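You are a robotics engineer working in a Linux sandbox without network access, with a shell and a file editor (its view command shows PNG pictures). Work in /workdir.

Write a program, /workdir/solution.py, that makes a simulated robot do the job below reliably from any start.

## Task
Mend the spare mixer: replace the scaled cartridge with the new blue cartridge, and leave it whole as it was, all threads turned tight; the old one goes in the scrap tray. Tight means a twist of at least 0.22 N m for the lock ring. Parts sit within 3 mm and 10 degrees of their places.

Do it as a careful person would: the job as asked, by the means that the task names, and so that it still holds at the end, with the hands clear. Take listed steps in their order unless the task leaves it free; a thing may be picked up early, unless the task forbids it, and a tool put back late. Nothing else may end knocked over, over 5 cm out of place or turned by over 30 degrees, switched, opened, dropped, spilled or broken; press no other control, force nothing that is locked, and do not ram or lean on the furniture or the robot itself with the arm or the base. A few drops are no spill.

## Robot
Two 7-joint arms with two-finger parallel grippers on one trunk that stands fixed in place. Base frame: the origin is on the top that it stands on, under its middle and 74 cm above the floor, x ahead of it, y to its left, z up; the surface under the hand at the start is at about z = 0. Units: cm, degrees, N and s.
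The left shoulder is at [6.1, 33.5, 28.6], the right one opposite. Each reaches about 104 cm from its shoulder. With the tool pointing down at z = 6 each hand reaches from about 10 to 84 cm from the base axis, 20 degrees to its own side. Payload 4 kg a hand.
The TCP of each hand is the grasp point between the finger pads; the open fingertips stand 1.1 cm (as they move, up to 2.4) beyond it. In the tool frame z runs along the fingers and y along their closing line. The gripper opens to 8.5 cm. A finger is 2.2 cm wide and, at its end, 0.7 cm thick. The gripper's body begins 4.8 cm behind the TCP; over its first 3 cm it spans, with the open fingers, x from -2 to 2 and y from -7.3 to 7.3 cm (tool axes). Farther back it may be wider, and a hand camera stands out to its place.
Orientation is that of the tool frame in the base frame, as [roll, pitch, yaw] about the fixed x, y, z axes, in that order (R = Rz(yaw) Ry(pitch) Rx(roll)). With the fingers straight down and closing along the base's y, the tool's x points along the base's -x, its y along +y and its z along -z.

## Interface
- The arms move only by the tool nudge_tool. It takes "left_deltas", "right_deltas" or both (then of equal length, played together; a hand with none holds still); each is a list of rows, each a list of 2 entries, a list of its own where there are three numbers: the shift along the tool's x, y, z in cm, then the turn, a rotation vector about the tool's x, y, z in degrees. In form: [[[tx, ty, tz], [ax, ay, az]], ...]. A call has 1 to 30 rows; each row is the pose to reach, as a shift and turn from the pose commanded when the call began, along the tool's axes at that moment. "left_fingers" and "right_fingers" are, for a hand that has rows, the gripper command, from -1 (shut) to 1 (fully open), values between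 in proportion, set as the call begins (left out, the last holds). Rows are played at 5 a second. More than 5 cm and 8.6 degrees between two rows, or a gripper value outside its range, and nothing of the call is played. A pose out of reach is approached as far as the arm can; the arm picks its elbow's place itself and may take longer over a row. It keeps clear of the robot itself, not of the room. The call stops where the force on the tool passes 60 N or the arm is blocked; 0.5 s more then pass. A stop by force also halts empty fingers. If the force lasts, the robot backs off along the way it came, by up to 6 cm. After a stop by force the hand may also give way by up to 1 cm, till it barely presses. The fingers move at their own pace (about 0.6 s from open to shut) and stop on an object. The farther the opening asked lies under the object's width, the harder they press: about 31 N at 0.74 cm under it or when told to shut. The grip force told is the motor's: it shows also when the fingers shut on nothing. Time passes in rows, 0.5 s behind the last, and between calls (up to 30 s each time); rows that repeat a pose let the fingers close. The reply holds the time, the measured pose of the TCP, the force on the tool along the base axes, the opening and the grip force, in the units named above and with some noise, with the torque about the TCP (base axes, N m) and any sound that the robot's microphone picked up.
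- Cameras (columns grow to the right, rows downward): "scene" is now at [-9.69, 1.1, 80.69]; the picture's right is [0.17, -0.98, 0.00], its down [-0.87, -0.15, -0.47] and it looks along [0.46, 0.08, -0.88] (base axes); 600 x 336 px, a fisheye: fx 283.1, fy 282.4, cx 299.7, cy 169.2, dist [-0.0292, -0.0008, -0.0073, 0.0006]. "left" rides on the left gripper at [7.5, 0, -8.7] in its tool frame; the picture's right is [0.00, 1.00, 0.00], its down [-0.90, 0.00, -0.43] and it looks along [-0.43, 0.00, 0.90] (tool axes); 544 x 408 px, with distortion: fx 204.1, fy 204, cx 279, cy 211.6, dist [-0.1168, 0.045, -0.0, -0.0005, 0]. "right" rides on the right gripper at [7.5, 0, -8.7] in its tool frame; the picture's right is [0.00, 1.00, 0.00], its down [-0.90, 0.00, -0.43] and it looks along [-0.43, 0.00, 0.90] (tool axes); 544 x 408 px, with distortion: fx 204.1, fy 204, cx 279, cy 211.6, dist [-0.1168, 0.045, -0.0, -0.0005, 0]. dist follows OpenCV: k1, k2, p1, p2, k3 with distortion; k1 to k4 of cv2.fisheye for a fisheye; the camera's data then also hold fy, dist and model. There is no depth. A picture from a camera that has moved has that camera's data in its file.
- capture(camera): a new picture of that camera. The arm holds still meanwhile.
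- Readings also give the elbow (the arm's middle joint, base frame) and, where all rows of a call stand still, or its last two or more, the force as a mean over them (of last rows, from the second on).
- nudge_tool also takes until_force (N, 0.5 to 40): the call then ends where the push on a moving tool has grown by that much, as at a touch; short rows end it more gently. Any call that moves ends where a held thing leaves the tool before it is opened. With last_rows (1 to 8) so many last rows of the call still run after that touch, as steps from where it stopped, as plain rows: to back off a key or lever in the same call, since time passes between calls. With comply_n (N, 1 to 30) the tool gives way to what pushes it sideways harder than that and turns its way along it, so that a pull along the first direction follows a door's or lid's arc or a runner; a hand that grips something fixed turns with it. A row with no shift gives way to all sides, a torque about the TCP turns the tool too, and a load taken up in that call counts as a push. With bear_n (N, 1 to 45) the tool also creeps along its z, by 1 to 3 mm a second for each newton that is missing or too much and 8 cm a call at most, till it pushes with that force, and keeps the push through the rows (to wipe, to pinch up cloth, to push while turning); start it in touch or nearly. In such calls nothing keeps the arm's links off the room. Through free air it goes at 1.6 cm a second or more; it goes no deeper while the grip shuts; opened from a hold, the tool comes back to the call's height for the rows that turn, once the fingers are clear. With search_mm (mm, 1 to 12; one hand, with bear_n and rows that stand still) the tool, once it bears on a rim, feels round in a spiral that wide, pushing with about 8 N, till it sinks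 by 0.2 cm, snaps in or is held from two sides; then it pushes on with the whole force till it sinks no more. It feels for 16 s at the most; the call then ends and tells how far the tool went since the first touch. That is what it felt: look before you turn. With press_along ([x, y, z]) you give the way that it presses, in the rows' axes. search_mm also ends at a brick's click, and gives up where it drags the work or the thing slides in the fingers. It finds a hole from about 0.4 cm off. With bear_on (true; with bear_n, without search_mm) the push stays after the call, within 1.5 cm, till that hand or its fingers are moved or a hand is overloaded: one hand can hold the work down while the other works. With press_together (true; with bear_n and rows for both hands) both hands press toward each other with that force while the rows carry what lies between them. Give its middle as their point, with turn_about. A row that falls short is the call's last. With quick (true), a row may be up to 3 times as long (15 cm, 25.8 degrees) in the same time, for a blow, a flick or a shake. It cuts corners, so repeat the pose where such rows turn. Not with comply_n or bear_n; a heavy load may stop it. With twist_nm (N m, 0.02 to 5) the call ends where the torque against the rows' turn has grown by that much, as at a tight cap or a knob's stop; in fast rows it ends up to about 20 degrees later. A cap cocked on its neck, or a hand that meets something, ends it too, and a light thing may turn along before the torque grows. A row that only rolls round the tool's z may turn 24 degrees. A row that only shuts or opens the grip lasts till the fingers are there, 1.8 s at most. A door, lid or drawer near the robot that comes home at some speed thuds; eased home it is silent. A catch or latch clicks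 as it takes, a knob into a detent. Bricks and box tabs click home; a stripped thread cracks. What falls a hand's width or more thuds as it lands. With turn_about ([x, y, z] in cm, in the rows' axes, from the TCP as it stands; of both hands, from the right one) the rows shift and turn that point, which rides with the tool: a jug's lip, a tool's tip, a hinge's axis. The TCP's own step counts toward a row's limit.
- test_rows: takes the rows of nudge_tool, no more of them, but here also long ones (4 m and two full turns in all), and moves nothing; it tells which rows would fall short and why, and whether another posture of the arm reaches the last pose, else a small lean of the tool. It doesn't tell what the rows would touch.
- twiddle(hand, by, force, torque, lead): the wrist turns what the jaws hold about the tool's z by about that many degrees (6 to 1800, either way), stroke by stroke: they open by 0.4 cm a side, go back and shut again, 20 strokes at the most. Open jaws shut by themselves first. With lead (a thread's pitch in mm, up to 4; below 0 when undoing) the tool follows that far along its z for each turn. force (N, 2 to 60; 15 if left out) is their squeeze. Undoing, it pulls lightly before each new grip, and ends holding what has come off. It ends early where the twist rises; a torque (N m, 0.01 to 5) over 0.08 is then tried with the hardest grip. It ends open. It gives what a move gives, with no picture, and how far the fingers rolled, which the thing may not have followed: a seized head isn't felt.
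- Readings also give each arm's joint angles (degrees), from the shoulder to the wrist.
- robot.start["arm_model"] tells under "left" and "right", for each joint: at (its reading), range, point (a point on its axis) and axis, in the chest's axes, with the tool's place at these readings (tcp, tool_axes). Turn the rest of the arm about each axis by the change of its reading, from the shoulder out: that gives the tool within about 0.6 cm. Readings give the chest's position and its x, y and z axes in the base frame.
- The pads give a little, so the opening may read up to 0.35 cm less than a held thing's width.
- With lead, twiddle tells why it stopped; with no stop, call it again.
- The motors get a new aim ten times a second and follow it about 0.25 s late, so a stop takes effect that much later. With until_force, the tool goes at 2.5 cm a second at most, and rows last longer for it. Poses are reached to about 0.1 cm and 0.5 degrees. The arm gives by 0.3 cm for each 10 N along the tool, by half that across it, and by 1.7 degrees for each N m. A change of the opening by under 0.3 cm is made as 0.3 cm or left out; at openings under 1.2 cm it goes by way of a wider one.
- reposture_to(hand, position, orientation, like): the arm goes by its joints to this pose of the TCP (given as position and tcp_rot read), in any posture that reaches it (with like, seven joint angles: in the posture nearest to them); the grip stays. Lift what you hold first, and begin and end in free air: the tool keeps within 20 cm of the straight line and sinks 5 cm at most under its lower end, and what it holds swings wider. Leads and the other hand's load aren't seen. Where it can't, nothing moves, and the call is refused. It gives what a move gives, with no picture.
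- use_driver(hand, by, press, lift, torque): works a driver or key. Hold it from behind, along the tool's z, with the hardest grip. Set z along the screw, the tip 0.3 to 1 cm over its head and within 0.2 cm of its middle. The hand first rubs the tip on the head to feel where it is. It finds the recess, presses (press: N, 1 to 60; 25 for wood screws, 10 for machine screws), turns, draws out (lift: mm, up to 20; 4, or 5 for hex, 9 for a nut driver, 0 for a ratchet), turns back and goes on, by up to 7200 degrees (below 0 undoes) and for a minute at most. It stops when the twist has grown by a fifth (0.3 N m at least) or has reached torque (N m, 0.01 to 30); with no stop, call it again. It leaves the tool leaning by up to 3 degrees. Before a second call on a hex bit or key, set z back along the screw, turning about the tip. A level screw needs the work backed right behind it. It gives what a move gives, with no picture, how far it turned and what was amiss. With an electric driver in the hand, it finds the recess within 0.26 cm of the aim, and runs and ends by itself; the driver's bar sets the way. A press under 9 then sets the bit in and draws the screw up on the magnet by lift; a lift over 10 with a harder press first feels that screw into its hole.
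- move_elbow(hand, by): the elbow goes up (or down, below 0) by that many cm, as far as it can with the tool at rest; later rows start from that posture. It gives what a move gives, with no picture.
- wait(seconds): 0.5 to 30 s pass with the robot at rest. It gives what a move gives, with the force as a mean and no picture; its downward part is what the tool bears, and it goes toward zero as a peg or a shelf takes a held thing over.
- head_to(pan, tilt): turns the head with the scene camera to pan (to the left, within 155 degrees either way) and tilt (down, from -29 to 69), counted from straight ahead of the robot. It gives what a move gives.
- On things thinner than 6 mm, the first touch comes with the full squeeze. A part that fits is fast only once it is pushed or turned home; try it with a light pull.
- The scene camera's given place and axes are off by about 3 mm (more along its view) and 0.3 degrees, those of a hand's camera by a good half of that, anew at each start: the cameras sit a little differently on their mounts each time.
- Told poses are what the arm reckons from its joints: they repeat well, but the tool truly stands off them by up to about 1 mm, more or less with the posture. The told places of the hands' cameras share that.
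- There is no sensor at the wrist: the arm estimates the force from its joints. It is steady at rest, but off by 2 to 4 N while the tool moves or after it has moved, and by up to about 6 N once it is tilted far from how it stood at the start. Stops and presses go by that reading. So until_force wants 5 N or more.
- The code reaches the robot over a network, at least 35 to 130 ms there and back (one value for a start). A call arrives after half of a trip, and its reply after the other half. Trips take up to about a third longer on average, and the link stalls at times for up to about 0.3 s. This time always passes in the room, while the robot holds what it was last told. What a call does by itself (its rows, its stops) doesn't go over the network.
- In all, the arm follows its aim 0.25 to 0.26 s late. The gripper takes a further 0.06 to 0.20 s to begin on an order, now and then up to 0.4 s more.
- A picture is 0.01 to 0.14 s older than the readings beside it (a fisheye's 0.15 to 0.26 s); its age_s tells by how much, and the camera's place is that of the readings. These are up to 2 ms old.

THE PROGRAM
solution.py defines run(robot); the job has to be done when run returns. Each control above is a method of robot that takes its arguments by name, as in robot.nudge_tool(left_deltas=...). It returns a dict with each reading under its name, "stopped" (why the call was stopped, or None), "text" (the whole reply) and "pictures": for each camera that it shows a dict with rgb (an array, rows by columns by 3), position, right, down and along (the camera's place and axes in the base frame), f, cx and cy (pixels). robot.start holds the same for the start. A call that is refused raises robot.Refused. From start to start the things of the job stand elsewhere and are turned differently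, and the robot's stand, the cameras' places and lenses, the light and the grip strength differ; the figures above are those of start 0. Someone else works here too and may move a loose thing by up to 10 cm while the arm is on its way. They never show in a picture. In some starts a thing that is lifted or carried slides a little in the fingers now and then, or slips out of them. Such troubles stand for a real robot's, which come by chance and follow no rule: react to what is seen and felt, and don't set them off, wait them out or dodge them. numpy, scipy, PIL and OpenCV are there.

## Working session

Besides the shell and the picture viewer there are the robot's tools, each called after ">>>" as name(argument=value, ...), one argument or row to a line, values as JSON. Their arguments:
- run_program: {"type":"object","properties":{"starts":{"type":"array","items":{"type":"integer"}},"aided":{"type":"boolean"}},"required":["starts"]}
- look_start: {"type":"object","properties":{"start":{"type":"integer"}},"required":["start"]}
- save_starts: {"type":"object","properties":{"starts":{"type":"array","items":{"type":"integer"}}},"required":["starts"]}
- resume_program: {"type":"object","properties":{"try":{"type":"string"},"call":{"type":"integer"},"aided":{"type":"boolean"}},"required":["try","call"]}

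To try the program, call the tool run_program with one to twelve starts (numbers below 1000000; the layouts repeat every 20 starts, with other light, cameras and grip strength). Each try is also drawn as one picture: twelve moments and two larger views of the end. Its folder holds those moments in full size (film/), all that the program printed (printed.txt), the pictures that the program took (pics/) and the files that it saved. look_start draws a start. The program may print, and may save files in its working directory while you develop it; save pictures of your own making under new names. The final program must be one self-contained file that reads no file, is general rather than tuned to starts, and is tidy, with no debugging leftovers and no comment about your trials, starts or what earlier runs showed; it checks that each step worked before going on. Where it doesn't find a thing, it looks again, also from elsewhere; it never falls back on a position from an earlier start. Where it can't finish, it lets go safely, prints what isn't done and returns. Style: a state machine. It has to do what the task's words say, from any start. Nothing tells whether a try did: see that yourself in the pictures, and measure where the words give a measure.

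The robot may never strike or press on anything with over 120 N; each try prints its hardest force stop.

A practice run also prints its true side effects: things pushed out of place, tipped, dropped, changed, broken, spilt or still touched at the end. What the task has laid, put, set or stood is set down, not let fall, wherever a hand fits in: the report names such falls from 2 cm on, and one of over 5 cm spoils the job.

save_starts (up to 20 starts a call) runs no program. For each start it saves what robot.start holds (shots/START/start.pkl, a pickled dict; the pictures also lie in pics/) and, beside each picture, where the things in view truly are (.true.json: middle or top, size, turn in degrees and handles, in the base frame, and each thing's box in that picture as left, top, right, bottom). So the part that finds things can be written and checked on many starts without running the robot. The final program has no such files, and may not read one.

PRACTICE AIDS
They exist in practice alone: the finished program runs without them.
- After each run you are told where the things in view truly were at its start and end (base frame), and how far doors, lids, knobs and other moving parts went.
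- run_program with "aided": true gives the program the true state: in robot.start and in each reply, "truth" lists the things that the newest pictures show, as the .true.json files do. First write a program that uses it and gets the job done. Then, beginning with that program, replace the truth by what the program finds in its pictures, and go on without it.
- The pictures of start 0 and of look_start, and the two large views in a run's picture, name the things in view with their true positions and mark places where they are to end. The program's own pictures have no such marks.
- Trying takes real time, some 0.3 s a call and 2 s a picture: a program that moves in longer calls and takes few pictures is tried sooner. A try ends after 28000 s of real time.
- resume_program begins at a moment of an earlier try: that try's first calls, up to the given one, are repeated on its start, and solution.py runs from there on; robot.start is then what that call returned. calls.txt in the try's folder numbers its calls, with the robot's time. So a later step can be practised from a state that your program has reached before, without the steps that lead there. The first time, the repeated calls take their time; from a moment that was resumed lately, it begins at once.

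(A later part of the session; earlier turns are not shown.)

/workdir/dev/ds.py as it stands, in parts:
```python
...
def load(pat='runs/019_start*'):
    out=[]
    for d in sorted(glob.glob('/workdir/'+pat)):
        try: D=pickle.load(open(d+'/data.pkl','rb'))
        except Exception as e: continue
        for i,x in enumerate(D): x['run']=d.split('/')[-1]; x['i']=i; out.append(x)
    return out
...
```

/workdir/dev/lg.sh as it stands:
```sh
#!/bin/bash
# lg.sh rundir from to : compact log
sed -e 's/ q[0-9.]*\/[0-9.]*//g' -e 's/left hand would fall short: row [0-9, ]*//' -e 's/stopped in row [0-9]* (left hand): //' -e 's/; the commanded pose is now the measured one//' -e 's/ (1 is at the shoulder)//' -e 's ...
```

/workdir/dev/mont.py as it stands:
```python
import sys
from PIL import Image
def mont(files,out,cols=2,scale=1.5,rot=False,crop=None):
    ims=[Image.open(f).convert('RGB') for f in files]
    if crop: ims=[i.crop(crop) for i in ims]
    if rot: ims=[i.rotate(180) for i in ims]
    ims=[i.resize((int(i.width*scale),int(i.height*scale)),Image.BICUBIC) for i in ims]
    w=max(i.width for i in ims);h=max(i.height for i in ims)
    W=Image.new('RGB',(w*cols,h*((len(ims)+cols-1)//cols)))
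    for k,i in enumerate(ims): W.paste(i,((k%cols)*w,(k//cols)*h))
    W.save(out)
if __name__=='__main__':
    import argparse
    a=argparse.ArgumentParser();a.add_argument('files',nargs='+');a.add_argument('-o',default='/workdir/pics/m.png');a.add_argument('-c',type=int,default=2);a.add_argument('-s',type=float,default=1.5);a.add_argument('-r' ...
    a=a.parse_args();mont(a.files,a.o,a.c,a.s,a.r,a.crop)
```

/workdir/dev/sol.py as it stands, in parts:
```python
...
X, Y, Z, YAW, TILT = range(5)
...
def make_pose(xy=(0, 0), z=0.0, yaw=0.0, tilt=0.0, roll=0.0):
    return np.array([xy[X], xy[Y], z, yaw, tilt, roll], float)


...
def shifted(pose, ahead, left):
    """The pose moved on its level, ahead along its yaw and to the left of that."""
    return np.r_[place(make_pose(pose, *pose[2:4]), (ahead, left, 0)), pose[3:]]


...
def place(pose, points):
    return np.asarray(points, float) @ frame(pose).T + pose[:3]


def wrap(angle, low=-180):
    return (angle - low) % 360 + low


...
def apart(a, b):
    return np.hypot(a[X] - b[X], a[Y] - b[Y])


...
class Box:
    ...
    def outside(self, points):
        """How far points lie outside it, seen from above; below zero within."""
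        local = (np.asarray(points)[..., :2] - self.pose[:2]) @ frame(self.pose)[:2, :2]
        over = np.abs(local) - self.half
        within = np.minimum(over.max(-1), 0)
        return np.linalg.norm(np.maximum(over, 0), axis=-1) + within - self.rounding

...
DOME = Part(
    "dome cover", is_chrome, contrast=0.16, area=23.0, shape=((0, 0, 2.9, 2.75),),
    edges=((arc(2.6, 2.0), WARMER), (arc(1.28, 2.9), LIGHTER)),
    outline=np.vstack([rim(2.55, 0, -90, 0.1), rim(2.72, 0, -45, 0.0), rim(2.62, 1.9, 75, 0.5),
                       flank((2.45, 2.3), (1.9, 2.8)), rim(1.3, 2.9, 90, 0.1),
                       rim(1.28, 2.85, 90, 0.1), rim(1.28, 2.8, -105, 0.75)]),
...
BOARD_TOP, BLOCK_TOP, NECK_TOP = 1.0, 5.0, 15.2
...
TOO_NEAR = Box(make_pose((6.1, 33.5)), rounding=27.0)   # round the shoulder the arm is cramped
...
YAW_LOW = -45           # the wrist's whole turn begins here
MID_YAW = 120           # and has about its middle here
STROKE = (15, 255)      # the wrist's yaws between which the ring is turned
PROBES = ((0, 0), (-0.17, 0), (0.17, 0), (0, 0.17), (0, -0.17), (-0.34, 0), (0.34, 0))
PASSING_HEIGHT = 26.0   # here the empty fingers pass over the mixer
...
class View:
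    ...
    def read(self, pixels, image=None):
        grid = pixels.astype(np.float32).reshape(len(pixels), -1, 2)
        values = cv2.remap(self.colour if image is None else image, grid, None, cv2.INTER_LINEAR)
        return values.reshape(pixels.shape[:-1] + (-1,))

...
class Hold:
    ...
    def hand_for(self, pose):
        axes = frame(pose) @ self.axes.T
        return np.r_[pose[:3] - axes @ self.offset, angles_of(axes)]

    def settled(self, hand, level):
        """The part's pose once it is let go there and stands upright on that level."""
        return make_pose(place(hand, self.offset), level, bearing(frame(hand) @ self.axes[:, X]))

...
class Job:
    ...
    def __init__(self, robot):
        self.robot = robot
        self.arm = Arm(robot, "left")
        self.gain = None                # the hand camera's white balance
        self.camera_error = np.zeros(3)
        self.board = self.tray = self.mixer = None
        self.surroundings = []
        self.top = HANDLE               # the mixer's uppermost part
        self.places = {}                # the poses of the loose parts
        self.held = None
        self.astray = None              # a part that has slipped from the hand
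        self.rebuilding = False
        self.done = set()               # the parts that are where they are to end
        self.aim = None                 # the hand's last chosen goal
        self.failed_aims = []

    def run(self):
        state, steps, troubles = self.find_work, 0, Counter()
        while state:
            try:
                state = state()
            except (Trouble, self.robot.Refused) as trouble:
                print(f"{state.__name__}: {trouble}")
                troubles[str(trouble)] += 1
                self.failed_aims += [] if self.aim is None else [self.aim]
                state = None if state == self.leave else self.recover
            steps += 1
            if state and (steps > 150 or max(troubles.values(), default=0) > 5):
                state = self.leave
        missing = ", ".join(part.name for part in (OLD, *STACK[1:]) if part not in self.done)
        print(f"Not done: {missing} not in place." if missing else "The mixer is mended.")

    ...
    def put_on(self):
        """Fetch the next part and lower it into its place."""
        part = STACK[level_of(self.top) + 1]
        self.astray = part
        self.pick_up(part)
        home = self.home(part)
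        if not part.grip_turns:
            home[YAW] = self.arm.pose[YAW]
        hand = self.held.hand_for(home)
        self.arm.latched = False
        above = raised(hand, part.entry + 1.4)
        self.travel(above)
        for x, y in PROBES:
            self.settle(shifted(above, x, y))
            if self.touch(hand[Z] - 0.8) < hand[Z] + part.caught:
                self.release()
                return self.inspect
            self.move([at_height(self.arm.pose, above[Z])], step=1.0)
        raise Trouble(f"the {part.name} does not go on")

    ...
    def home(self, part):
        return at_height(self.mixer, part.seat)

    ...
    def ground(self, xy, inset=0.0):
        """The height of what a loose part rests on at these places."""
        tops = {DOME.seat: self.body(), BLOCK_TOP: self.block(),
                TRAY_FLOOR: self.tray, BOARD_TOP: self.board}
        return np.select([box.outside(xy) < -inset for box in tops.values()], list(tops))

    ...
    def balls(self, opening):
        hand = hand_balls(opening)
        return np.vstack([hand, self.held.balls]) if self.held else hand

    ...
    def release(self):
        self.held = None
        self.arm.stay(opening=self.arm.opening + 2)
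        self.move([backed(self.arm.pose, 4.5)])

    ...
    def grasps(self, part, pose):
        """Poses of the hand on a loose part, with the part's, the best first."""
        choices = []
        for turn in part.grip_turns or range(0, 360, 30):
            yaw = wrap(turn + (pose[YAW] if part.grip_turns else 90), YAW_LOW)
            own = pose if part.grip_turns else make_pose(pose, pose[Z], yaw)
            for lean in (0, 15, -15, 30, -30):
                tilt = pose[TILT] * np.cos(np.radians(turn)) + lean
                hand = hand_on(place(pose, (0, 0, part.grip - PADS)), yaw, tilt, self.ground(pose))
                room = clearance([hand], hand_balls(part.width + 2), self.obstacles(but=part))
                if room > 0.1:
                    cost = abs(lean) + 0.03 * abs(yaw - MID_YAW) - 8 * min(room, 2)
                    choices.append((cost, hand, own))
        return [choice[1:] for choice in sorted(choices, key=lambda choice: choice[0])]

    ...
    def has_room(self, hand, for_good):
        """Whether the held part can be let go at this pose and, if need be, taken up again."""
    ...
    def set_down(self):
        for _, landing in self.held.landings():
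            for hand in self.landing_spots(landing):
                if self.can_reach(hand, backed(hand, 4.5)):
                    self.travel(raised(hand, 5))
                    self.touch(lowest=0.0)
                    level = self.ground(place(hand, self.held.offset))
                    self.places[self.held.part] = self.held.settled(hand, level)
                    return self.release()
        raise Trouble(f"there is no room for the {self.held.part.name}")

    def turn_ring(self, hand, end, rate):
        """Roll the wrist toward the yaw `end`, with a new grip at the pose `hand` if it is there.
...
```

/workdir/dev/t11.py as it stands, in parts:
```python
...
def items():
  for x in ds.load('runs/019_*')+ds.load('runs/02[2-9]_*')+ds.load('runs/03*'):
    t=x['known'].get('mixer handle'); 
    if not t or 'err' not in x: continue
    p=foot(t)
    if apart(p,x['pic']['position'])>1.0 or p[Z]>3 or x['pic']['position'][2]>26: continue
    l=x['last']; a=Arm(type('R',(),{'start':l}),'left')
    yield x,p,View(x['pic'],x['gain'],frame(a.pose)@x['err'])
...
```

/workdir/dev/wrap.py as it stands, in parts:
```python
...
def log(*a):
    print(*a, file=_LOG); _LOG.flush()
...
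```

```bash
cd /workdir; python3 - <<'E'
import pickle,glob
s=pickle.load(open(glob.glob('/workdir/shots/*/start.pkl')[0],'rb'))
m=s['arm_model']['left']
print({k:(v if k in('range','at') else '...') for k,v in m.items()})
E
cd runs; python3 - <<'E'
import glob,re,collections
c=collections.defaultdict(collections.Counter)
for f in sorted(glob.glob('0[2-6]*/log.txt')):
    L=[re.sub(r' q[0-9.]*/[0-9.]*','',l.rstrip()) for l in open(f)]
    st=None
    for l in L:
        m=re.match(r'([A-Z_]+) call \d+ t [\d.]+ (.*)',l)
        if m: st=m.group(1); top=m.group(2)
        m=re.match(r'\s+release \[(.*)\]',l)
        if m and st=='PUT_ON':
            v=[float(x) for x in m.group(1).split()]
            c[top][round(v[3]/30)*30]+=1
        if st=='PUT_ON' and '##' in l and 'slipped' not in l: print(f,l[:120])
for k,v in c.items(): print('onto',k,dict(v))
E
```

```text
{'at': [-32.15, 14.48, -63.01, 89.58, 12.92, 83.87, 148.45], 'range': [[-175.0, 175.0], [-126.0, 126.0], [-175.0, 175.0], [2.0, 145.0], [-175.0, 175.0], [-117.0, 117.0], [-175.0, 175.0]], 'point': '...', 'axis': '...', 'slides': '...', 'tcp': '...', 'tool_axes': '...'}
022_start0/log.txt   ## put_on: the handle does not go on
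022_start2/log.txt   ## put_on: the handle does not go on
023_start8/log.txt   ## put_on: no place to look from is in reach
023_start8/log.txt   ## put_on: no place to look from is in reach
023_start8/log.txt   ## put_on: no place to look from is in reach
023_start8/log.txt   ## put_on: no place to look from is in reach
023_start8/log.txt   ## put_on: no place to look from is in reach
023_start8/log.txt   ## put_on: no place to look from is in reach
023_start8/log.txt   ## put_on: no place to look from is in reach
023_start8/log.txt   ## put_on: no place to look from is in reach
023_start8/log.txt   ## put_on: no place to look from is in reach
023_start8/log.txt   ## put_on: no place to look from is in reach
023_start8/log.txt   ## put_on: no place to look from is in reach
023_start8/log.txt   ## put_on: no place to look from is in reach
023_start8/log.txt   ## put_on: no place to look from is in reach
023_start8/log.txt   ## put_on: no place to look from is in reach
023_start8/log.txt   ## put_on: no place to look from is in reach
026_start22/log.txt   ## put_on: the handle does not go on
026_start25/log.txt   ## put_on: the handle does not go on
027_start21/log.txt   ## put_on: the handle does not go on
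027_start21/log.txt   ## put_on: the handle does not go on
027_start21/log.txt   ## put_on: the handle does not go on
027_start21/log.txt   ## put_on: the handle does not go on
027_start21/log.txt   ## put_on: the handle does not go on
027_start21/log.txt   ## put_on: the handle does not go on
027_start21/log.txt   ## put_on: the handle does not go on
027_start21/log.txt   ## put_on: the handle does not go on
027_start21/log.txt   ## put_on: the handle does not go on
027_start26/log.txt   ## put_on: the lock ring is not to be seen
027_start26/log.txt   ## put_on: the lock ring is not to be seen
027_start26/log.txt   ## put_on: the lock ring is not to be seen
027_start26/log.txt   ## put_on: the lock ring is not to be seen
027_start26/log.txt   ## put_on: the lock ring is not to be seen
027_start26/log.txt   ## put_on: the lock ring is not to be seen
027_start26/log.txt   ## put_on: the lock ring is not to be seen
027_start26/log.txt   ## put_on: the lock ring is not to be seen
027_start26/log.txt   ## put_on: the lock ring is not to be seen
027_start26/log.txt   ## put_on: the lock ring is not to be seen
027_start26/log.txt   ## put_on: the lock ring is not to be seen
027_start26/log.txt   ## put_on: the lock ring is not to be seen
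027_start26/log.txt   ## put_on: the lock ring is not to be seen
027_start38/log.txt   ## put_on: the hand cannot get at the handle
027_start38/log.txt   ## put_on: the hand cannot get at the handle
027_start38/log.txt   ## put_on: the hand cannot get at the handle
027_start38/log.txt   ## put_on: the hand cannot get at the handle
027_start38/log.txt   ## put_on: the hand cannot get at the handle
027_start38/log.txt   ## put_on: the hand cannot get at the handle
027_start38/log.txt   ## put_on: the hand cannot get at the handle
027_start38/log.txt   ## put_on: the hand cannot get at the handle
027_start38/log.txt   ## put_on: the hand cannot get at the handle
027_start38/log.txt   ## put_on: the hand cannot get at the handle
027_start38/log.txt   ## put_on: the hand cannot get at the handle
027_start38/log.txt   ## put_on: the hand cannot get at the handle
027_start38/log.txt   ## put_on: the hand cannot get at the handle
027_start38/log.txt   ## put_on: the hand cannot get at the handle
onto None {180: 13, 270: 26, 0: 11, 90: 14}
onto blue cartridge {-30: 4, 0: 3, 120: 38, 270: 1, 210: 1, 90: 6, 60: 1, 30: 1, 150: 2, 180: 2, 240: 2}
onto lock ring {120: 49, 60: 1, 90: 2, 150: 1, 180: 1, 240: 3}
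onto dome cover {90: 51, 270: 2}
```

```bash
cd /workdir/dev; python3 - <<'E'
s=open('sol.py').read()
def rep(a,b):
    global s
    assert s.count(a)==1,(s.count(a),a)
    s=s.replace(a,b)
rep('''        self.places = {}                # the poses of the loose parts
''','''        self.places = {}                # the poses of the loose parts
        self.dome_turn = 0.0            # how far the round dome was turned to be set down
''')
rep('''        home = self.home(part)
        if not part.grip_turns:
            home[YAW] = self.arm.pose[YAW]
        hand = self.held.hand_for(home)
''','''        hand = self.held.hand_for(self.home(part))
''')
rep('''        """Poses of the hand on a loose part, with the part's, the best first."""
        choices = []
        for turn in part.grip_turns or range(0, 360, 30):
            yaw = wrap(turn + (pose[YAW] if part.grip_turns else 90), YAW_LOW)
            own = pose if part.grip_turns else make_pose(pose, pose[Z], yaw)
            for lean in (0, 15, -15, 30, -30):
''','''        """Poses of the hand on a loose part, with the part's, the best first."""
        if not part.grip_turns:
            pose = make_pose(pose, pose[Z], self.mixer[YAW] + self.dome_turn * (part is DOME))
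        choices = []
        for turn in part.grip_turns or range(0, 360, 30):
            yaw, yaw_at_home = wrap(np.add((pose[YAW], self.mixer[YAW]), turn), YAW_LOW)
            for lean in (0, 15, -15, 30, -30):
''')
rep('''                if room > 0.1:
                    cost = abs(lean) + 0.03 * abs(yaw - MID_YAW) - 8 * min(room, 2)
                    choices.append((cost, hand, own))
''','''                if room > 0.1 and abs(yaw_at_home - MID_YAW) < WRIST_PLAY:
                    cost = abs(lean) + 0.03 * abs(yaw - MID_YAW) - 8 * min(room, 2)
                    choices.append((cost, hand, pose))
''')
rep('''MID_YAW = 120           # and has about its middle here
''','''MID_YAW = 120           # and has about its middle here
WRIST_PLAY = 160        # over the mixer it turns this far to either side of that
''')
rep('''                    self.places[self.held.part] = self.held.settled(hand, level)
                    return self.release()
''','''                    self.places[self.held.part] = self.held.settled(hand, level)
                    if self.held.part is DOME:
                        self.dome_turn = self.places[DOME][YAW] - self.mixer[YAW]
                    return self.release()
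''')
rep('max(troubles.values(), default=0) > 5','max(troubles.values(), default=0) > 8')
open('sol.py','w').write(s)
E
diff sol_v7.py sol.py; awk 'length>100' sol.py | wc -l
cat > prep_turn.py <<'E'

LIMIT = 900
def prepare(job):
    # force the dome to be set down turned
    turn = [180, 180, 60, 150, 210, 300, 90][int(abs(P.start['left_position'][0]) * 100) % 7]
    log('FORCED TURN', turn)
    ls = job.landing_spots
    def spots(landing):
        if job.held.part is DOME and not getattr(job, 'forced', 0):
            for _ in range(1):
                yaw = job.mixer[YAW] + turn
                length, width = np.subtract(job.board.half, 4.0)
                grid = np.mgrid[-length:length:1.5, -width:width:1.0, 0:1].reshape(3, -1).T
                ss = place(job.board.pose, grid); handy = shifted(job.mixer, -2, 9)
                ss = sorted(ss[(job.ground(ss) == BOARD_TOP) & (TOO_NEAR.outside(ss) > 0)], key=lambda s: apart(s, handy))
                hand = landing + make_pose(yaw=wrap(yaw, YAW_LOW))
                hand[:2] -= place(hand, job.held.balls[:, :3]).mean(0)[:2]
                hs = (hand + make_pose(s, s[Z]) for s in ss)
                yield from islice((h for h in hs if job.has_room(h, False)), 0, 40, 6)
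        yield from ls(landing)
    job.landing_spots = spots
E
cat sol.py wrap.py prep_turn.py > ../solution.py; python3 -m py_compile ../solution.py && echo ok
```

```text
309a310
> WRIST_PLAY = 160        # over the mixer it turns this far to either side of that
855a857
>         self.dome_turn = 0.0            # how far the round dome was turned to be set down
874c876
<             if state and (steps > 150 or max(troubles.values(), default=0) > 5):
---
>             if state and (steps > 150 or max(troubles.values(), default=0) > 8):
1015,1018c1017
<         home = self.home(part)
<         if not part.grip_turns:
<             home[YAW] = self.arm.pose[YAW]
<         hand = self.held.hand_for(home)
---
>         hand = self.held.hand_for(self.home(part))
1390a1390,1391
>         if not part.grip_turns:
>             pose = make_pose(pose, pose[Z], self.mixer[YAW] + self.dome_turn * (part is DOME))
1393,1394c1394
<             yaw = wrap(turn + (pose[YAW] if part.grip_turns else 90), YAW_LOW)
<             own = pose if part.grip_turns else make_pose(pose, pose[Z], yaw)
---
>             yaw, yaw_at_home = wrap(np.add((pose[YAW], self.mixer[YAW]), turn), YAW_LOW)
1399c1399
<                 if room > 0.1:
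---
>                 if room > 0.1 and abs(yaw_at_home - MID_YAW) < WRIST_PLAY:
1401c1401
<                     choices.append((cost, hand, own))
---
>                     choices.append((cost, hand, pose))
1523a1524,1525
>                     if self.held.part is DOME:
>                         self.dome_turn = self.places[DOME][YAW] - self.mixer[YAW]
0
ok
```

>>> run_program(
  starts=[3311,104,108,110,113,115,118,119],
  aided=true,
)

```text
start 3311: the program ran to its end; ended at 476 s after 308 calls; force stops 0; side effects: none; picture: runs/064_start3311/film.png
truly, at the start (base frame, cm): blue cartridge middle [33.0, 21.7, 4.4], turned 98.0 degrees; dome cover middle [35.1, -1.5, 15.3], turned -90.0 degrees; mixer handle middle [35.1, 1.9, 18.5], turned -90.0 degrees; mixer scrap top [39.6, -19.5, 1.4], turned -90.0 degrees; spare mixer middle [35.1, 3.4, 8.1], turned -90.0 degrees; mixer parts board middle [33.6, 1.0, 0.5], turned -90.0 degrees; scrap tray middle [39.6, -19.5, 2.3], turned -90.0 degrees; mixer leaflet middle [61.1, -23.2, 13.3], turned -95.0 degrees; tidy tray middle [56.6, -14.0, 78.2], turned -90.0 degrees; tidy parts board middle [59.1, -14.0, 78.7], turned -90.0 degrees
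truly, at the end (base frame, cm): blue cartridge middle [33.0, 21.7, 4.4], turned 98.0 degrees; lock ring middle [34.7, -1.4, 15.9], turned 36.0 degrees; dome cover middle [30.0, -15.4, 2.5], turned 6.0 degrees; mixer handle middle [24.8, -7.1, 2.5], turned -90.0 degrees; scaled cartridge middle [35.0, -1.6, 15.2], turned -90.0 degrees; mixer scrap top [39.6, -19.5, 1.4], turned -90.0 degrees; mixer leaflet middle [61.1, -23.2, 13.3], turned -95.0 degrees; scrap tray middle [39.6, -19.5, 2.3], turned -90.0 degrees; spare mixer middle [35.1, 3.4, 8.1], turned -90.0 degrees; mixer parts board middle [33.6, 1.0, 0.5], turned -90.0 degrees
put_away: the lock ring has slipped
lift_off: the lock ring cannot be taken off the mixer
lift_off: the lock ring cannot be taken off the mixer
lift_off: the lock ring cannot be taken off the mixer
lift_off: the lock ring cannot be taken off the mixer
lift_off: the lock ring cannot be taken off the mixer
lift_off: the lock ring cannot be taken off the mixer
lift_off: the lock ring cannot be taken off the mixer
lift_off: the lock ring cannot be taken off the mixer
lift_off: the lock ring cannot be taken off the mixer
Not done: scaled cartridge, blue cartridge, lock ring, dome cover, handle not in place.

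start 104: the program ran to its end; ended at 519 s after 289 calls; force stops 0; side effects: none; picture: runs/064_start104/film.png
truly, at the start (base frame, cm): blue cartridge middle [28.3, 18.4, 4.4], turned 142.0 degrees; dome cover middle [30.1, -6.5, 15.3], turned -90.0 degrees; mixer handle middle [30.1, -3.1, 18.5], turned -90.0 degrees; mixer scrap top [34.6, -24.5, 1.4], turned -90.0 degrees; mixer leaflet middle [56.2, -25.6, 13.3], turned -95.0 degrees; scrap tray middle [34.6, -24.5, 2.3], turned -90.0 degrees; spare mixer middle [30.1, -1.6, 8.1], turned -90.0 degrees; mixer parts board middle [28.6, -4.0, 0.5], turned -90.0 degrees
truly, at the end (base frame, cm): dome cover middle [30.1, -6.5, 15.3], turned -91.0 degrees; mixer handle middle [30.1, -3.2, 18.5], turned -91.0 degrees; scaled cartridge middle [34.5, -24.7, 4.8], turned -91.0 degrees; mixer scrap top [34.6, -24.5, 1.4], turned -90.0 degrees; spare mixer middle [30.1, -1.7, 8.1], turned -90.0 degrees; mixer parts board middle [28.6, -4.0, 0.5], turned -90.0 degrees; scrap tray middle [34.6, -24.5, 2.3], turned -90.0 degrees; mixer leaflet middle [56.2, -25.6, 13.3], turned -95.0 degrees
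The mixer is mended.

start 108: the program ran to its end; ended at 530 s after 302 calls; force stops 0; side effects: none; picture: runs/064_start108/film.png
truly, at the start (base frame, cm): blue cartridge middle [27.1, 34.0, 4.4], turned 1.0 degrees; dome cover middle [30.1, 8.5, 15.3], turned -90.0 degrees; mixer handle middle [30.1, 11.9, 18.5], turned -90.0 degrees; mixer scrap top [34.6, -9.5, 1.4], turned -90.0 degrees; spare mixer middle [30.1, 13.4, 8.1], turned -90.0 degrees; scrap tray middle [34.6, -9.5, 2.3], turned -90.0 degrees; mixer leaflet middle [54.9, -13.5, 13.3], turned -90.0 degrees; mixer parts board middle [28.6, 11.0, 0.5], turned -90.0 degrees
truly, at the end (base frame, cm): dome cover middle [30.1, 8.5, 15.3], turned -90.0 degrees; mixer handle middle [30.1, 11.9, 18.5], turned -91.0 degrees; scaled cartridge middle [34.7, -9.7, 4.8], turned -90.0 degrees; mixer scrap top [34.6, -9.5, 1.4], turned -90.0 degrees; spare mixer middle [30.1, 13.3, 8.1], turned -90.0 degrees; mixer parts board middle [28.6, 11.0, 0.5], turned -90.0 degrees; mixer leaflet middle [54.9, -13.5, 13.3], turned -90.0 degrees; scrap tray middle [34.6, -9.5, 2.3], turned -90.0 degrees
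The mixer is mended.

start 110: the program ran to its end; ended at 607 s after 343 calls; force stops 0; side effects: none; picture: runs/064_start110/film.png
truly, at the start (base frame, cm): blue cartridge middle [30.0, 28.0, 4.4], turned -21.0 degrees; dome cover middle [30.1, 3.5, 15.3], turned -90.0 degrees; mixer handle middle [30.1, 6.9, 18.5], turned -90.0 degrees; mixer scrap top [34.6, -14.5, 1.4], turned -90.0 degrees; mixer leaflet middle [56.1, -14.1, 13.3], turned -96.0 degrees; scrap tray middle [34.6, -14.5, 2.3], turned -90.0 degrees; spare mixer middle [30.1, 8.4, 8.1], turned -90.0 degrees; mixer parts board middle [28.6, 6.0, 0.5], turned -90.0 degrees
truly, at the end (base frame, cm): dome cover middle [30.1, 3.5, 15.3], turned -91.0 degrees; mixer handle middle [30.1, 6.9, 18.5], turned -89.0 degrees; scaled cartridge middle [34.6, -14.8, 4.8], turned -90.0 degrees; mixer scrap top [34.6, -14.5, 1.4], turned -90.0 degrees; spare mixer middle [30.1, 8.3, 8.1], turned -90.0 degrees; mixer parts board middle [28.6, 6.0, 0.5], turned -90.0 degrees; scrap tray middle [34.6, -14.5, 2.3], turned -90.0 degrees; mixer leaflet middle [56.1, -14.1, 13.3], turned -96.0 degrees
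put_on: the handle has slipped
The mixer is mended.

start 113: the program ran to its end; ended at 530 s after 304 calls; force stops 0; side effects: none; picture: runs/064_start113/film.png
truly, at the start (base frame, cm): blue cartridge middle [30.0, 28.3, 4.4], turned 145.0 degrees; dome cover middle [35.1, -1.5, 15.3], turned -90.0 degrees; mixer handle middle [35.1, 1.9, 18.5], turned -90.0 degrees; mixer scrap top [39.6, -19.5, 1.4], turned -90.0 degrees; scrap tray middle [39.6, -19.5, 2.3], turned -90.0 degrees; mixer leaflet middle [59.5, -34.1, 13.3], turned -88.0 degrees; spare mixer middle [35.1, 3.4, 8.1], turned -90.0 degrees; square flask middle [54.6, 6.0, 83.0], turned -84.0 degrees; mixer parts board middle [33.6, 1.0, 0.5], turned -90.0 degrees; tidy parts board middle [59.1, -14.0, 78.7], turned -90.0 degrees; tidy tray middle [56.6, -14.0, 78.2], turned -90.0 degrees
truly, at the end (base frame, cm): dome cover middle [35.1, -1.5, 15.3], turned -90.0 degrees; mixer handle middle [35.0, 1.8, 18.5], turned -88.0 degrees; scaled cartridge middle [39.7, -19.7, 4.8], turned -90.0 degrees; mixer scrap top [39.6, -19.5, 1.4], turned -90.0 degrees; spare mixer middle [35.1, 3.3, 8.1], turned -90.0 degrees; mixer parts board middle [33.6, 1.0, 0.5], turned -90.0 degrees; mixer leaflet middle [59.5, -34.1, 13.3], turned -88.0 degrees; scrap tray middle [39.6, -19.5, 2.3], turned -90.0 degrees
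The mixer is mended.

start 115: the program ran to its end; ended at 527 s after 300 calls; force stops 0; side effects: none; picture: runs/064_start115/film.png
truly, at the start (base frame, cm): blue cartridge middle [35.4, 35.0, 4.4], turned 178.0 degrees; dome cover middle [35.1, 8.5, 15.3], turned -90.0 degrees; mixer handle middle [35.1, 11.9, 18.5], turned -90.0 degrees; mixer scrap top [39.6, -9.5, 1.4], turned -90.0 degrees; spare mixer middle [35.1, 13.4, 8.1], turned -90.0 degrees; scrap tray middle [39.6, -9.5, 2.3], turned -90.0 degrees; mixer parts board middle [33.6, 11.0, 0.5], turned -90.0 degrees; mixer leaflet middle [62.2, -22.8, 13.3], turned -93.0 degrees
truly, at the end (base frame, cm): dome cover middle [35.1, 8.5, 15.3], turned -90.0 degrees; mixer handle middle [35.2, 11.9, 18.5], turned -92.0 degrees; scaled cartridge middle [39.6, -9.8, 4.8], turned -90.0 degrees; mixer scrap top [39.6, -9.5, 1.4], turned -90.0 degrees; spare mixer middle [35.1, 13.4, 8.1], turned -90.0 degrees; mixer parts board middle [33.6, 11.0, 0.5], turned -90.0 degrees; mixer leaflet middle [62.2, -22.8, 13.3], turned -93.0 degrees; scrap tray middle [39.6, -9.5, 2.3], turned -90.0 degrees
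The mixer is mended.

start 118: the program ran to its end; ended at 524 s after 300 calls; force stops 0; side effects: none; picture: runs/064_start118/film.png
truly, at the start (base frame, cm): blue cartridge middle [25.2, 15.7, 4.4], turned -150.0 degrees; dome cover middle [30.1, -6.5, 15.3], turned -90.0 degrees; mixer handle middle [30.1, -3.1, 18.5], turned -90.0 degrees; mixer scrap top [34.6, -24.5, 1.4], turned -90.0 degrees; scrap tray middle [34.6, -24.5, 2.3], turned -90.0 degrees; mixer leaflet middle [55.3, -38.5, 13.3], turned -85.0 degrees; spare mixer middle [30.1, -1.6, 8.1], turned -90.0 degrees; mixer parts board middle [28.6, -4.0, 0.5], turned -90.0 degrees
truly, at the end (base frame, cm): dome cover middle [30.0, -6.5, 15.3], turned -90.0 degrees; mixer handle middle [30.0, -3.1, 18.5], turned -91.0 degrees; scaled cartridge middle [34.6, -24.7, 4.8], turned -91.0 degrees; mixer scrap top [34.6, -24.5, 1.4], turned -90.0 degrees; spare mixer middle [30.0, -1.6, 8.1], turned -90.0 degrees; mixer parts board middle [28.6, -4.0, 0.5], turned -90.0 degrees; mixer leaflet middle [55.3, -38.5, 13.3], turned -85.0 degrees; scrap tray middle [34.6, -24.5, 2.3], turned -90.0 degrees
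The mixer is mended.

start 119: the program ran to its end; ended at 535 s after 307 calls; force stops 0; side effects: none; picture: runs/064_start119/film.png
truly, at the start (base frame, cm): blue cartridge middle [37.0, 25.5, 4.4], turned -17.0 degrees; dome cover middle [35.1, -1.5, 15.3], turned -90.0 degrees; mixer handle middle [35.1, 1.9, 18.5], turned -90.0 degrees; mixer scrap top [39.6, -19.5, 1.4], turned -90.0 degrees; tidy tray middle [56.6, -14.0, 78.2], turned -90.0 degrees; tidy parts board middle [59.1, -14.0, 78.7], turned -90.0 degrees; spare mixer middle [35.1, 3.4, 8.1], turned -90.0 degrees; scrap tray middle [39.6, -19.5, 2.3], turned -90.0 degrees; sponge cradle middle [53.1, -34.0, 79.1], turned -95.0 degrees; square flask middle [54.6, 6.0, 83.0], turned -84.0 degrees
truly, at the end (base frame, cm): dome cover middle [35.1, -1.5, 15.3], turned -90.0 degrees; mixer handle middle [35.2, 1.9, 18.5], turned -91.0 degrees; scaled cartridge middle [39.7, -19.6, 4.8], turned -90.0 degrees; mixer scrap top [39.6, -19.5, 1.4], turned -90.0 degrees; spare mixer middle [35.1, 3.3, 8.1], turned -90.0 degrees; mixer parts board middle [33.6, 1.0, 0.5], turned -90.0 degrees; mixer leaflet middle [61.1, -27.1, 13.3], turned -90.0 degrees; scrap tray middle [39.6, -19.5, 2.3], turned -90.0 degrees
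The mixer is mended.
```

```bash
cd /workdir; grep -h "FORCED" runs/064_*/log.txt | tr '\n' ' '; echo; n=$(dev/lg.sh 064_start3311 1 400 200 | grep -n "^PUT_AWAY" | tail -1 | cut -d: -f1); dev/lg.sh 064_start3311 $((n-4)) $((n+40)) 220; grep -n "INSPECT" -A1 runs/064_start3311/log.txt | tail -8 | cut -c1-200; ls runs/064_start3311/pics | grep png | tr '\n' ' '
```

```text
FORCED TURN 90 FORCED TURN 60 FORCED TURN 180 FORCED TURN 210 FORCED TURN 180 FORCED TURN 210 FORCED TURN 300 FORCED TURN 90 
 roll 123 yaw 255.4 z 16.74 T -0.11 F [-0.3, 2.0, -0.6] False 153.0
 roll -240 yaw 15.1 z 16.74 T 0.06 F [0.6, -0.9, -1.4] False 153.0
 roll 240 yaw 255.4 z 16.89 T 0.04 F [1.2, -2.3, 0.7] False 33.0
 !! MOVED 169.7 lock ring [35.0, -1.5, 15.5] 33.0 -> [35.0, -1.6, 17.0] 33.0 1
PUT_AWAY call 94 t 169.7 lock ring
 !! STOP 97 173.0 [33.0, -5.31, 23.5] the held thing left the tool
 !! INHAND 173.0 lock ring [4.25 0.8 6.22] tilt 23 [34.7, -1.4, 15.9] op 0.0
 ## put_away: the lock ring has slipped
RECOVER call 97 t 173.0 blue cartridge
INSPECT call 101 t 178.4 blue cartridge
 look_into_mixer None blue cartridge
LIFT_OFF call 104 t 184.1 blue cartridge
 fallen lock ring [ 35.04 -1.47 14.97 -17.11 -24.83 -1.43] 0.364 3.4
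 perch mid [34.7 -1.35 15.74] lean 25.0 TRUE [[34.7, -1.4, 15.9], 36.0, 23]
 ## lift_off: the lock ring cannot be taken off the mixer
RECOVER call 120 t 204.1 blue cartridge
INSPECT call 124 t 213.0 blue cartridge
 look_into_mixer None blue cartridge
LIFT_OFF call 127 t 216.8 blue cartridge
 fallen lock ring [ 35.02 -1.5 14.96 128.92 22.63 -12.13] 0.368 3.5
 perch mid [34.68 -1.36 15.73] lean 26.0 TRUE [[34.7, -1.4, 15.9], 36.0, 23]
 ## lift_off: the lock ring cannot be taken off the mixer
RECOVER call 143 t 235.7 blue cartridge
INSPECT call 147 t 244.6 blue cartridge
 look_into_mixer None blue cartridge
LIFT_OFF call 150 t 247.6 blue cartridge
 fallen lock ring [ 35.03 -1.51 14.94 86.49 8.39 -24.04] 0.349 3.7
 perch mid [34.69 -1.37 15.71] lean 25.0 TRUE [[34.7, -1.4, 15.9], 36.0, 23]
 ## lift_off: the lock ring cannot be taken off the mixer
RECOVER call 166 t 267.7 blue cartridge
INSPECT call 170 t 276.9 blue cartridge
 straighten [4.3, 40.2, -85.5, 85.2, 40.3, 90.8, 122.2] -> [44.4, 16.6, -6.8, 86.5, 2.1, 77.1, 8.9] 10.7 []
 look_into_mixer None blue cartridge
LIFT_OFF call 176 t 292.0 blue cartridge
 fallen lock ring [ 35.02 -1.54 14.94 131.34 22.47 -10.41] 0.374 3.5
 perch mid [34.69 -1.41 15.72] lean 25.0 TRUE [[34.7, -1.4, 15.9], 36.0, 23]
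 ## lift_off: the lock ring cannot be taken off the mixer
RECOVER call 192 t 311.6 blue cartridge
INSPECT call 195 t 319.1 blue cartridge
 look_into_mixer None blue cartridge
LIFT_OFF call 198 t 323.0 blue cartridge
 fallen lock ring [ 34.38 -1.2 16.54 183.09 21.95 -171.57] 0.267 3.7
 perch mid [34.7 -1.31 15.76] lean 157.0 TRUE [[34.7, -1.4, 15.9], 36.0, 23]
 ## lift_off: the lock ring cannot be taken off the mixer
RECOVER call 214 t 342.0 blue cartridge
93:INSPECT call 242 t 390.0 blue cartridge
94- q0.13/0.86 q0.23/0.30 q0.35/0.49 q0.23/0.10   look_into_mixer None blue cartridge
--
100:INSPECT call 264 t 418.9 blue cartridge
101- q0.13/0.88 q0.26/0.31 q0.33/0.51 q0.30/0.11   look_into_mixer None blue cartridge
--
107:INSPECT call 285 t 442.9 blue cartridge
108- q0.18/0.90 q0.23/0.30 q0.48/0.47 q0.24/0.11   look_into_mixer None blue cartridge
000_left.png 000_right.png 000_scene.png 002_scene.png 008_left.png 011_left.png 015_left.png 018_left.png 046_left.png 070_left.png 129_left.png 132_left.png 135_left.png 138_left.png 142_left.png 146_left.png 154_left.png 157_left.png 161_left.png 164_left.png 167_left.png 172_left.png 180_left.png 183_left.png 186_left.png 189_left.png 192_left.png 197_left.png 208_left.png 211_left.png 214_left.png 218_left.png 221_left.png 225_left.png 232_left.png 235_left.png 238_left.png 241_left.png 244_left.png 249_left.png 259_left.png 262_left.png 265_left.png 268_left.png 272_left.png 276_left.png 283_left.png 286_left.png 289_left.png 292_left.png 295_left.png 298_left.png 306_left.png 309_left.png 312_left.png 315_left.png 318_left.png 321_left.png 328_left.png 331_left.png 334_left.png 337_left.png 340_left.png 345_left.png 
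```

```bash
cd /workdir; python3 dev/mont.py runs/064_start3311/pics/{129,132,135,138,142,146}_left.png -c 3 -s 1.0 -o /tmp/r.png; python3 dev/mont.py runs/064_start3311/pics/129_left.png --crop 219,57,339,157 -c 1 -s 5 -o /tmp/r2.png; cat dev/mod.py | head -30; grep -l "LIFT_OFF" runs/*/log.txt
```

```text
from see import *
ANY=(0,0,0); WARMER=(0,1,0); COOLER=(0,-1,0); LIGHTER=(1,0,0); DARKER=(-1,0,0); BRASS_IN=(0,0.5,0.8); BRASS_OUT=(0,-0.5,-0.8); CHROME_OUT=(-0.4,0.9,0)
M={'mixer1':[(circle(2.75,15.95,60,25,335),CHROME_OUT)],
'mixer2':[(circle(2.75,15.95,60,25,335),CHROME_OUT),(circle(1.33,16.7),LIGHTER)],
'mixer3':[(circle(2.35,15.8),BRASS_OUT),(circle(1.32,15.8),BRASS_IN)],
'mixer4':[(circle(2.25,15.2),BRASS_OUT),(circle(1.77,15.2),BRASS_IN)]}
M['mixer5']=M['mixer6']=M['mixer4']
def square(h,z,n=6):
    c=[(h,-h),(h,h),(-h,h),(-h,-h)]
    return np.vstack([line((*np.array(c[k])*0.85+np.array(c[(k+1)%4])*0.15,z),(*np.array(c[k])*0.15+np.array(c[(k+1)%4])*0.85,z),n) for k in range(4)])
P={'lock ring':[(circle(2.35,1.7),BRASS_OUT),(circle(1.3,1.7),ANY)],
'dome cover':[(circle(2.6,2.2),WARMER),(circle(1.3,2.9),ANY)],
'mixer handle':[(circle(1.62,2.1,40,35,325),WARMER),(np.vstack([line((2.2,-0.75,2.3),(8.2,-0.75,2.9),16),line((8.2,0.75,2.9),(2.2,0.75,2.3),16)]),WARMER),(line((8.5,-0.5,2.95),(8.5,0.5,2.95),6),WARMER)],
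'blue cartridge':[(circle(1.75,3.6,60,20,340),WARMER),(square(0.45,6.8),ANY)]}
def calib(D,r):
    X=[x for x in D if x['run']==r and x['tag']=='nadir mixer3'][:2]
    from cam import axis
    c=axis(X[0]['known']['spare mixer']); A=[];b=[]
    for x in X:
        p,_=fit(View(x['pic']),M['mixer3'],[*c,0,90,0],[1,1,0,0,0]); R=tool(x)
        A.append(np.c_[np.eye(2),-R[:2,:2]]); b.append(p[:2])
    s=np.linalg.solve(np.vstack(A),np.concatenate(b)); return s[:2],np.r_[s[2:],0]
def tool(x): return Rot.from_euler('xyz',x['last']['left_tcp_rot'],degrees=True).as_matrix()
def calib3(D,r):
    from scipy.optimize import least_squares
    c,b=calib(D,r)
    X=[x for x in D if x['run']==r and x['tag'] in('nadir mixer2','mixer2')]
    for it in range(2):
        A=[];y=[]
        for x in X:
runs/044_start9/log.txt
runs/045_start1/log.txt
runs/046_start10/log.txt
runs/047_start15/log.txt
runs/047_start16/log.txt
runs/047_start18/log.txt
runs/047_start3/log.txt
runs/047_start4/log.txt
runs/064_start3311/log.txt
```

View /tmp/r.png

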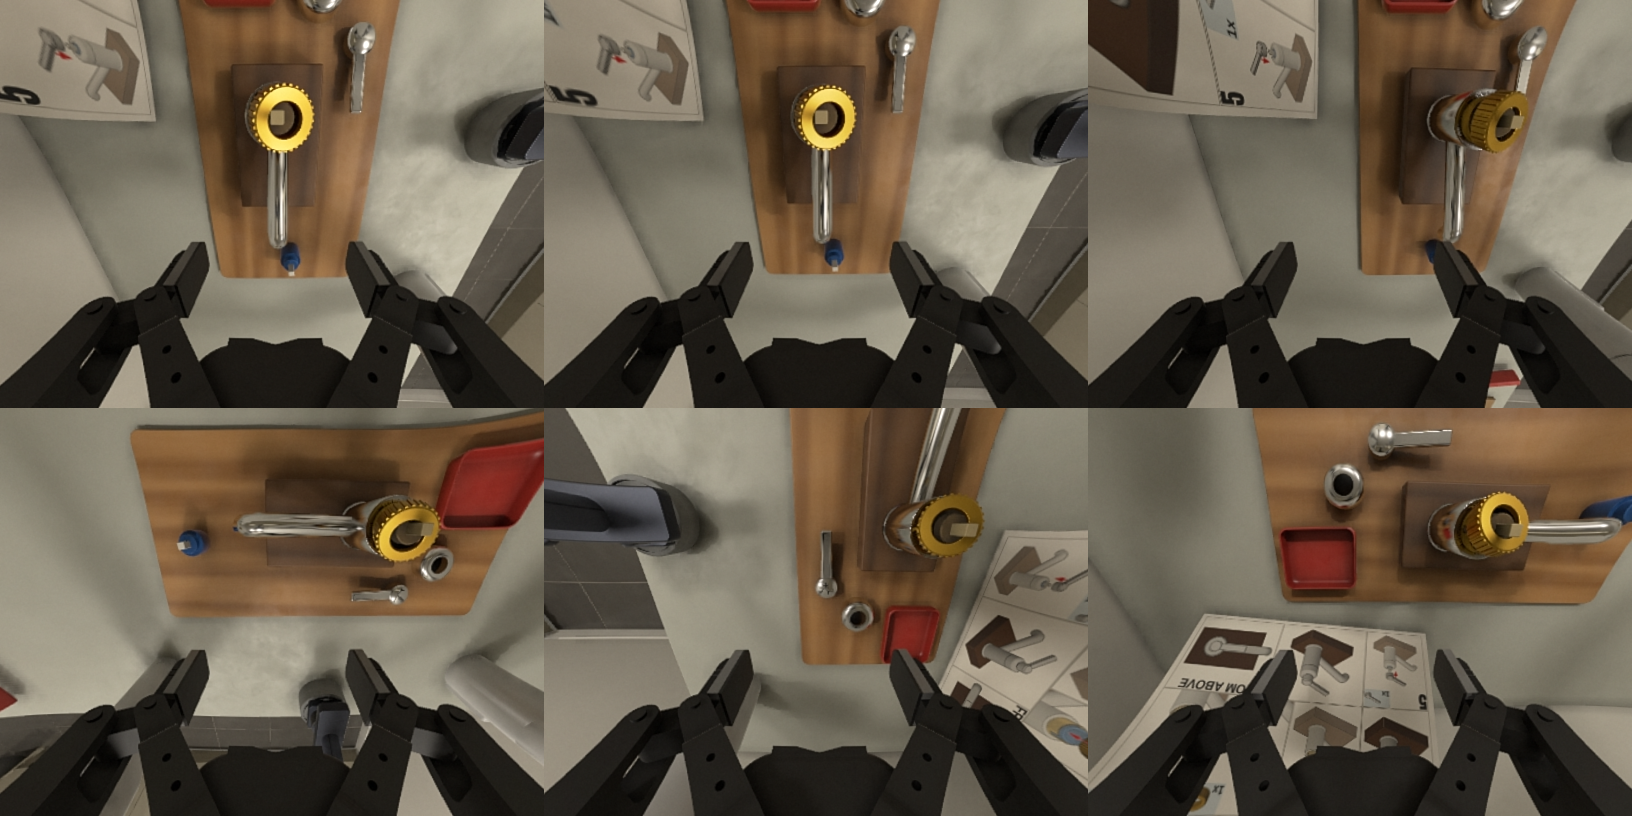

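```bash
cd /workdir; for f in runs/04[4-7]_*/log.txt; do if grep -q LIFT_OFF $f; then echo "== $f"; sed -e 's/ q[0-9.]*\/[0-9.]*//g' -e 's/  */ /g' $f | awk '/^LIFT_OFF/{p=1} /^(INSPECT|RECOVER|END)/{p=0} p' | grep -E "perch|grab|##|release" | cut -c1-150 | head -8; fi; done; cat dev/prep_inject.py; cat dev/prep_x.py
```

```text
== runs/044_start9/log.txt
 perch mid [29.65 -4.7 16.74] lean 65.0 TRUE [[29.8, -4.8, 17.3], -98.0, 57]
 grab scaled cartridge [ 29.81 -5.75 17.55 280.8 0.1 0. ] [ 1.96 -0.1 -2.28] 3.43
 release [ 34.81 -22.68 8.35 269.7 -24.7 0.1 ]
== runs/045_start1/log.txt
 perch mid [34.94 -2.28 17.15] lean 24.0 TRUE [[34.8, -2.2, 17.1], -88.0, 26]
 grab dome cover [34.98 -2.12 18.26 51. 0.2 0.1 ] [ 0.51 0.03 -2.43] 5.42
 release [ 25.3 -15.89 7.45 90.1 24.2 -0.2 ]
== runs/046_start10/log.txt
 perch mid [30.49 1.66 18.71] lean 2.0 TRUE [[30.6, 1.7, 18.6], -90.0, 0]
 grab scaled cartridge [ 30.52 1.77 18.96 243.1 0. 0. ] [-0.16 -0. -3.65] 3.47
 release [ 34.2 -14.66 9.69 269.2 -1.8 0.4 ]
== runs/047_start15/log.txt
 perch mid [34.44 7.38 17.05] lean 36.0 TRUE [[34.4, 7.5, 16.9], -84.0, 37]
 grab dome cover [ 34.54 7.55 18.27 229.1 -0.1 -0.1 ] [-0.66 -0.04 -2.34] 5.56
 release [ 24.98 -6.51 6.98 269. -36.2 0.4 ]
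== runs/047_start16/log.txt
 perch mid [34.29 -7.41 16.6 ] lean 38.0 TRUE [[34.2, -7.4, 16.9], -83.0, 38]
 grab dome cover [ 34.07 -7.46 17.74 38. -15. 0. ] [ 0.48 0.02 -2.39] 5.53
 release [ 24.86 -15.19 7.42 89.8 23.3 0.1 ]
== runs/047_start18/log.txt
 perch mid [29.71 -6.8 17.24] lean 21.0 TRUE [[29.8, -6.8, 17.2], -89.0, 19]
 grab dome cover [ 29.85 -6.73 18.36 207.1 -0.1 0. ] [-0.37 -0.04 -2.43] 5.58
 release [ 19.8 -15.36 7.59 270.3 -21.1 0.2 ]
== runs/047_start3/log.txt
 perch mid [34.76 -2.65 17.16] lean 40.0 TRUE [[34.7, -2.7, 16.8], -85.0, 38]
 grab dome cover [ 34.84 -2.46 18.25 258.9 0.1 -0.2 ] [-0.72 0.07 -2.19] 5.52
 release [ 43.71 18.9 6.87 239.9 -39.9 0.3 ]
== runs/047_start4/log.txt
 perch mid [29.58 -7.68 16.43] lean 37.0 TRUE [[29.5, -7.6, 16.9], -82.0, 37]
 grab dome cover [ 29.42 -7.78 17.59 233.8 15.1 -0.3 ] [-0.4 -0.04 -2.49] 5.39
 release [ 20.73 -22.25 7.48 270.2 -22.1 0.2 ]

LIMIT = 1300
def prepare(job):
    rng = np.random.default_rng(int(abs(P.start['left_position'][0]) * 100) + globals().get('SEED', 0))
    plan = {(part, 'put_away') for part in (HANDLE, DOME, RING, OLD)} | {(part, 'put_on') for part in STACK[1:] if rng.random() < 0.3}
    follow = job.arm.follow
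    def dropping(goals, step=4.0, **o):
        if job.held and step == 2.5 and (job.held.part, P.state) in plan:
            plan.remove((job.held.part, P.state))
            poses = job.arm.way(goals, globals().get("FINE", 1.2), 8.0)
            gone = np.cumsum(np.linalg.norm(np.diff([job.arm.pose] + poses, axis=0)[:, :3], axis=1))
            d = rng.uniform(*globals().get("DROP", (4, 19))) if P.state == 'put_away' else rng.uniform(15, 30)
            k = min(int(np.searchsorted(gone, d)), len(poses) - 2)
            for a in range(0, k + 1, 25):
                if job.arm.play(job.arm.rows(poses[a:min(a + 25, k + 1)])): return job.arm.reply['stopped']
            log('   INJECT', job.held.part.name, poses[k][:3] - job.mixer[:3])
            job.arm.play(job.arm.rows([poses[k]] + [at_height(p, poses[k][Z]) for p in poses[k + 1:k + 3]]), opening=job.held.width + 1.0)
            job.arm.stay(opening=0)
            return 'the held thing left the tool'
        return follow(goals, step, **o)
    job.arm.follow = dropping

LIMIT = 60
def prepare(job):
    play = job.arm.play
    def p(rows, *a, **k):
        before = job.arm.pose
        r = play(rows, *a, **k)
        log('play', len(rows), before, '->', job.arm.pose, job.arm.reading('joint angles'), [l for l in job.arm.reply['text'].split('\n') if not l.startswith(('left_', 'right_', 'chest', 'head', 'time'))])
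        return r
    job.arm.play = p
    import pickle
    d = pickle.load(open('/workdir/runs/040_start15/falls.pkl', 'rb'))[0] if False else None
    job.board = Box(make_pose((BOARD[0], BOARD[1]), 1.0, 90), (28, 13.5))
    job.tray = Box(make_pose(TRAY, 3.5, 0), (5.5, 4.5), depth=2.5)
    job.mixer = make_pose(MIX, 0, 90); job.top = DOME
    job.find_work = job.inspect
    job.retrieve = job.leave
    job.astray = HANDLE
```

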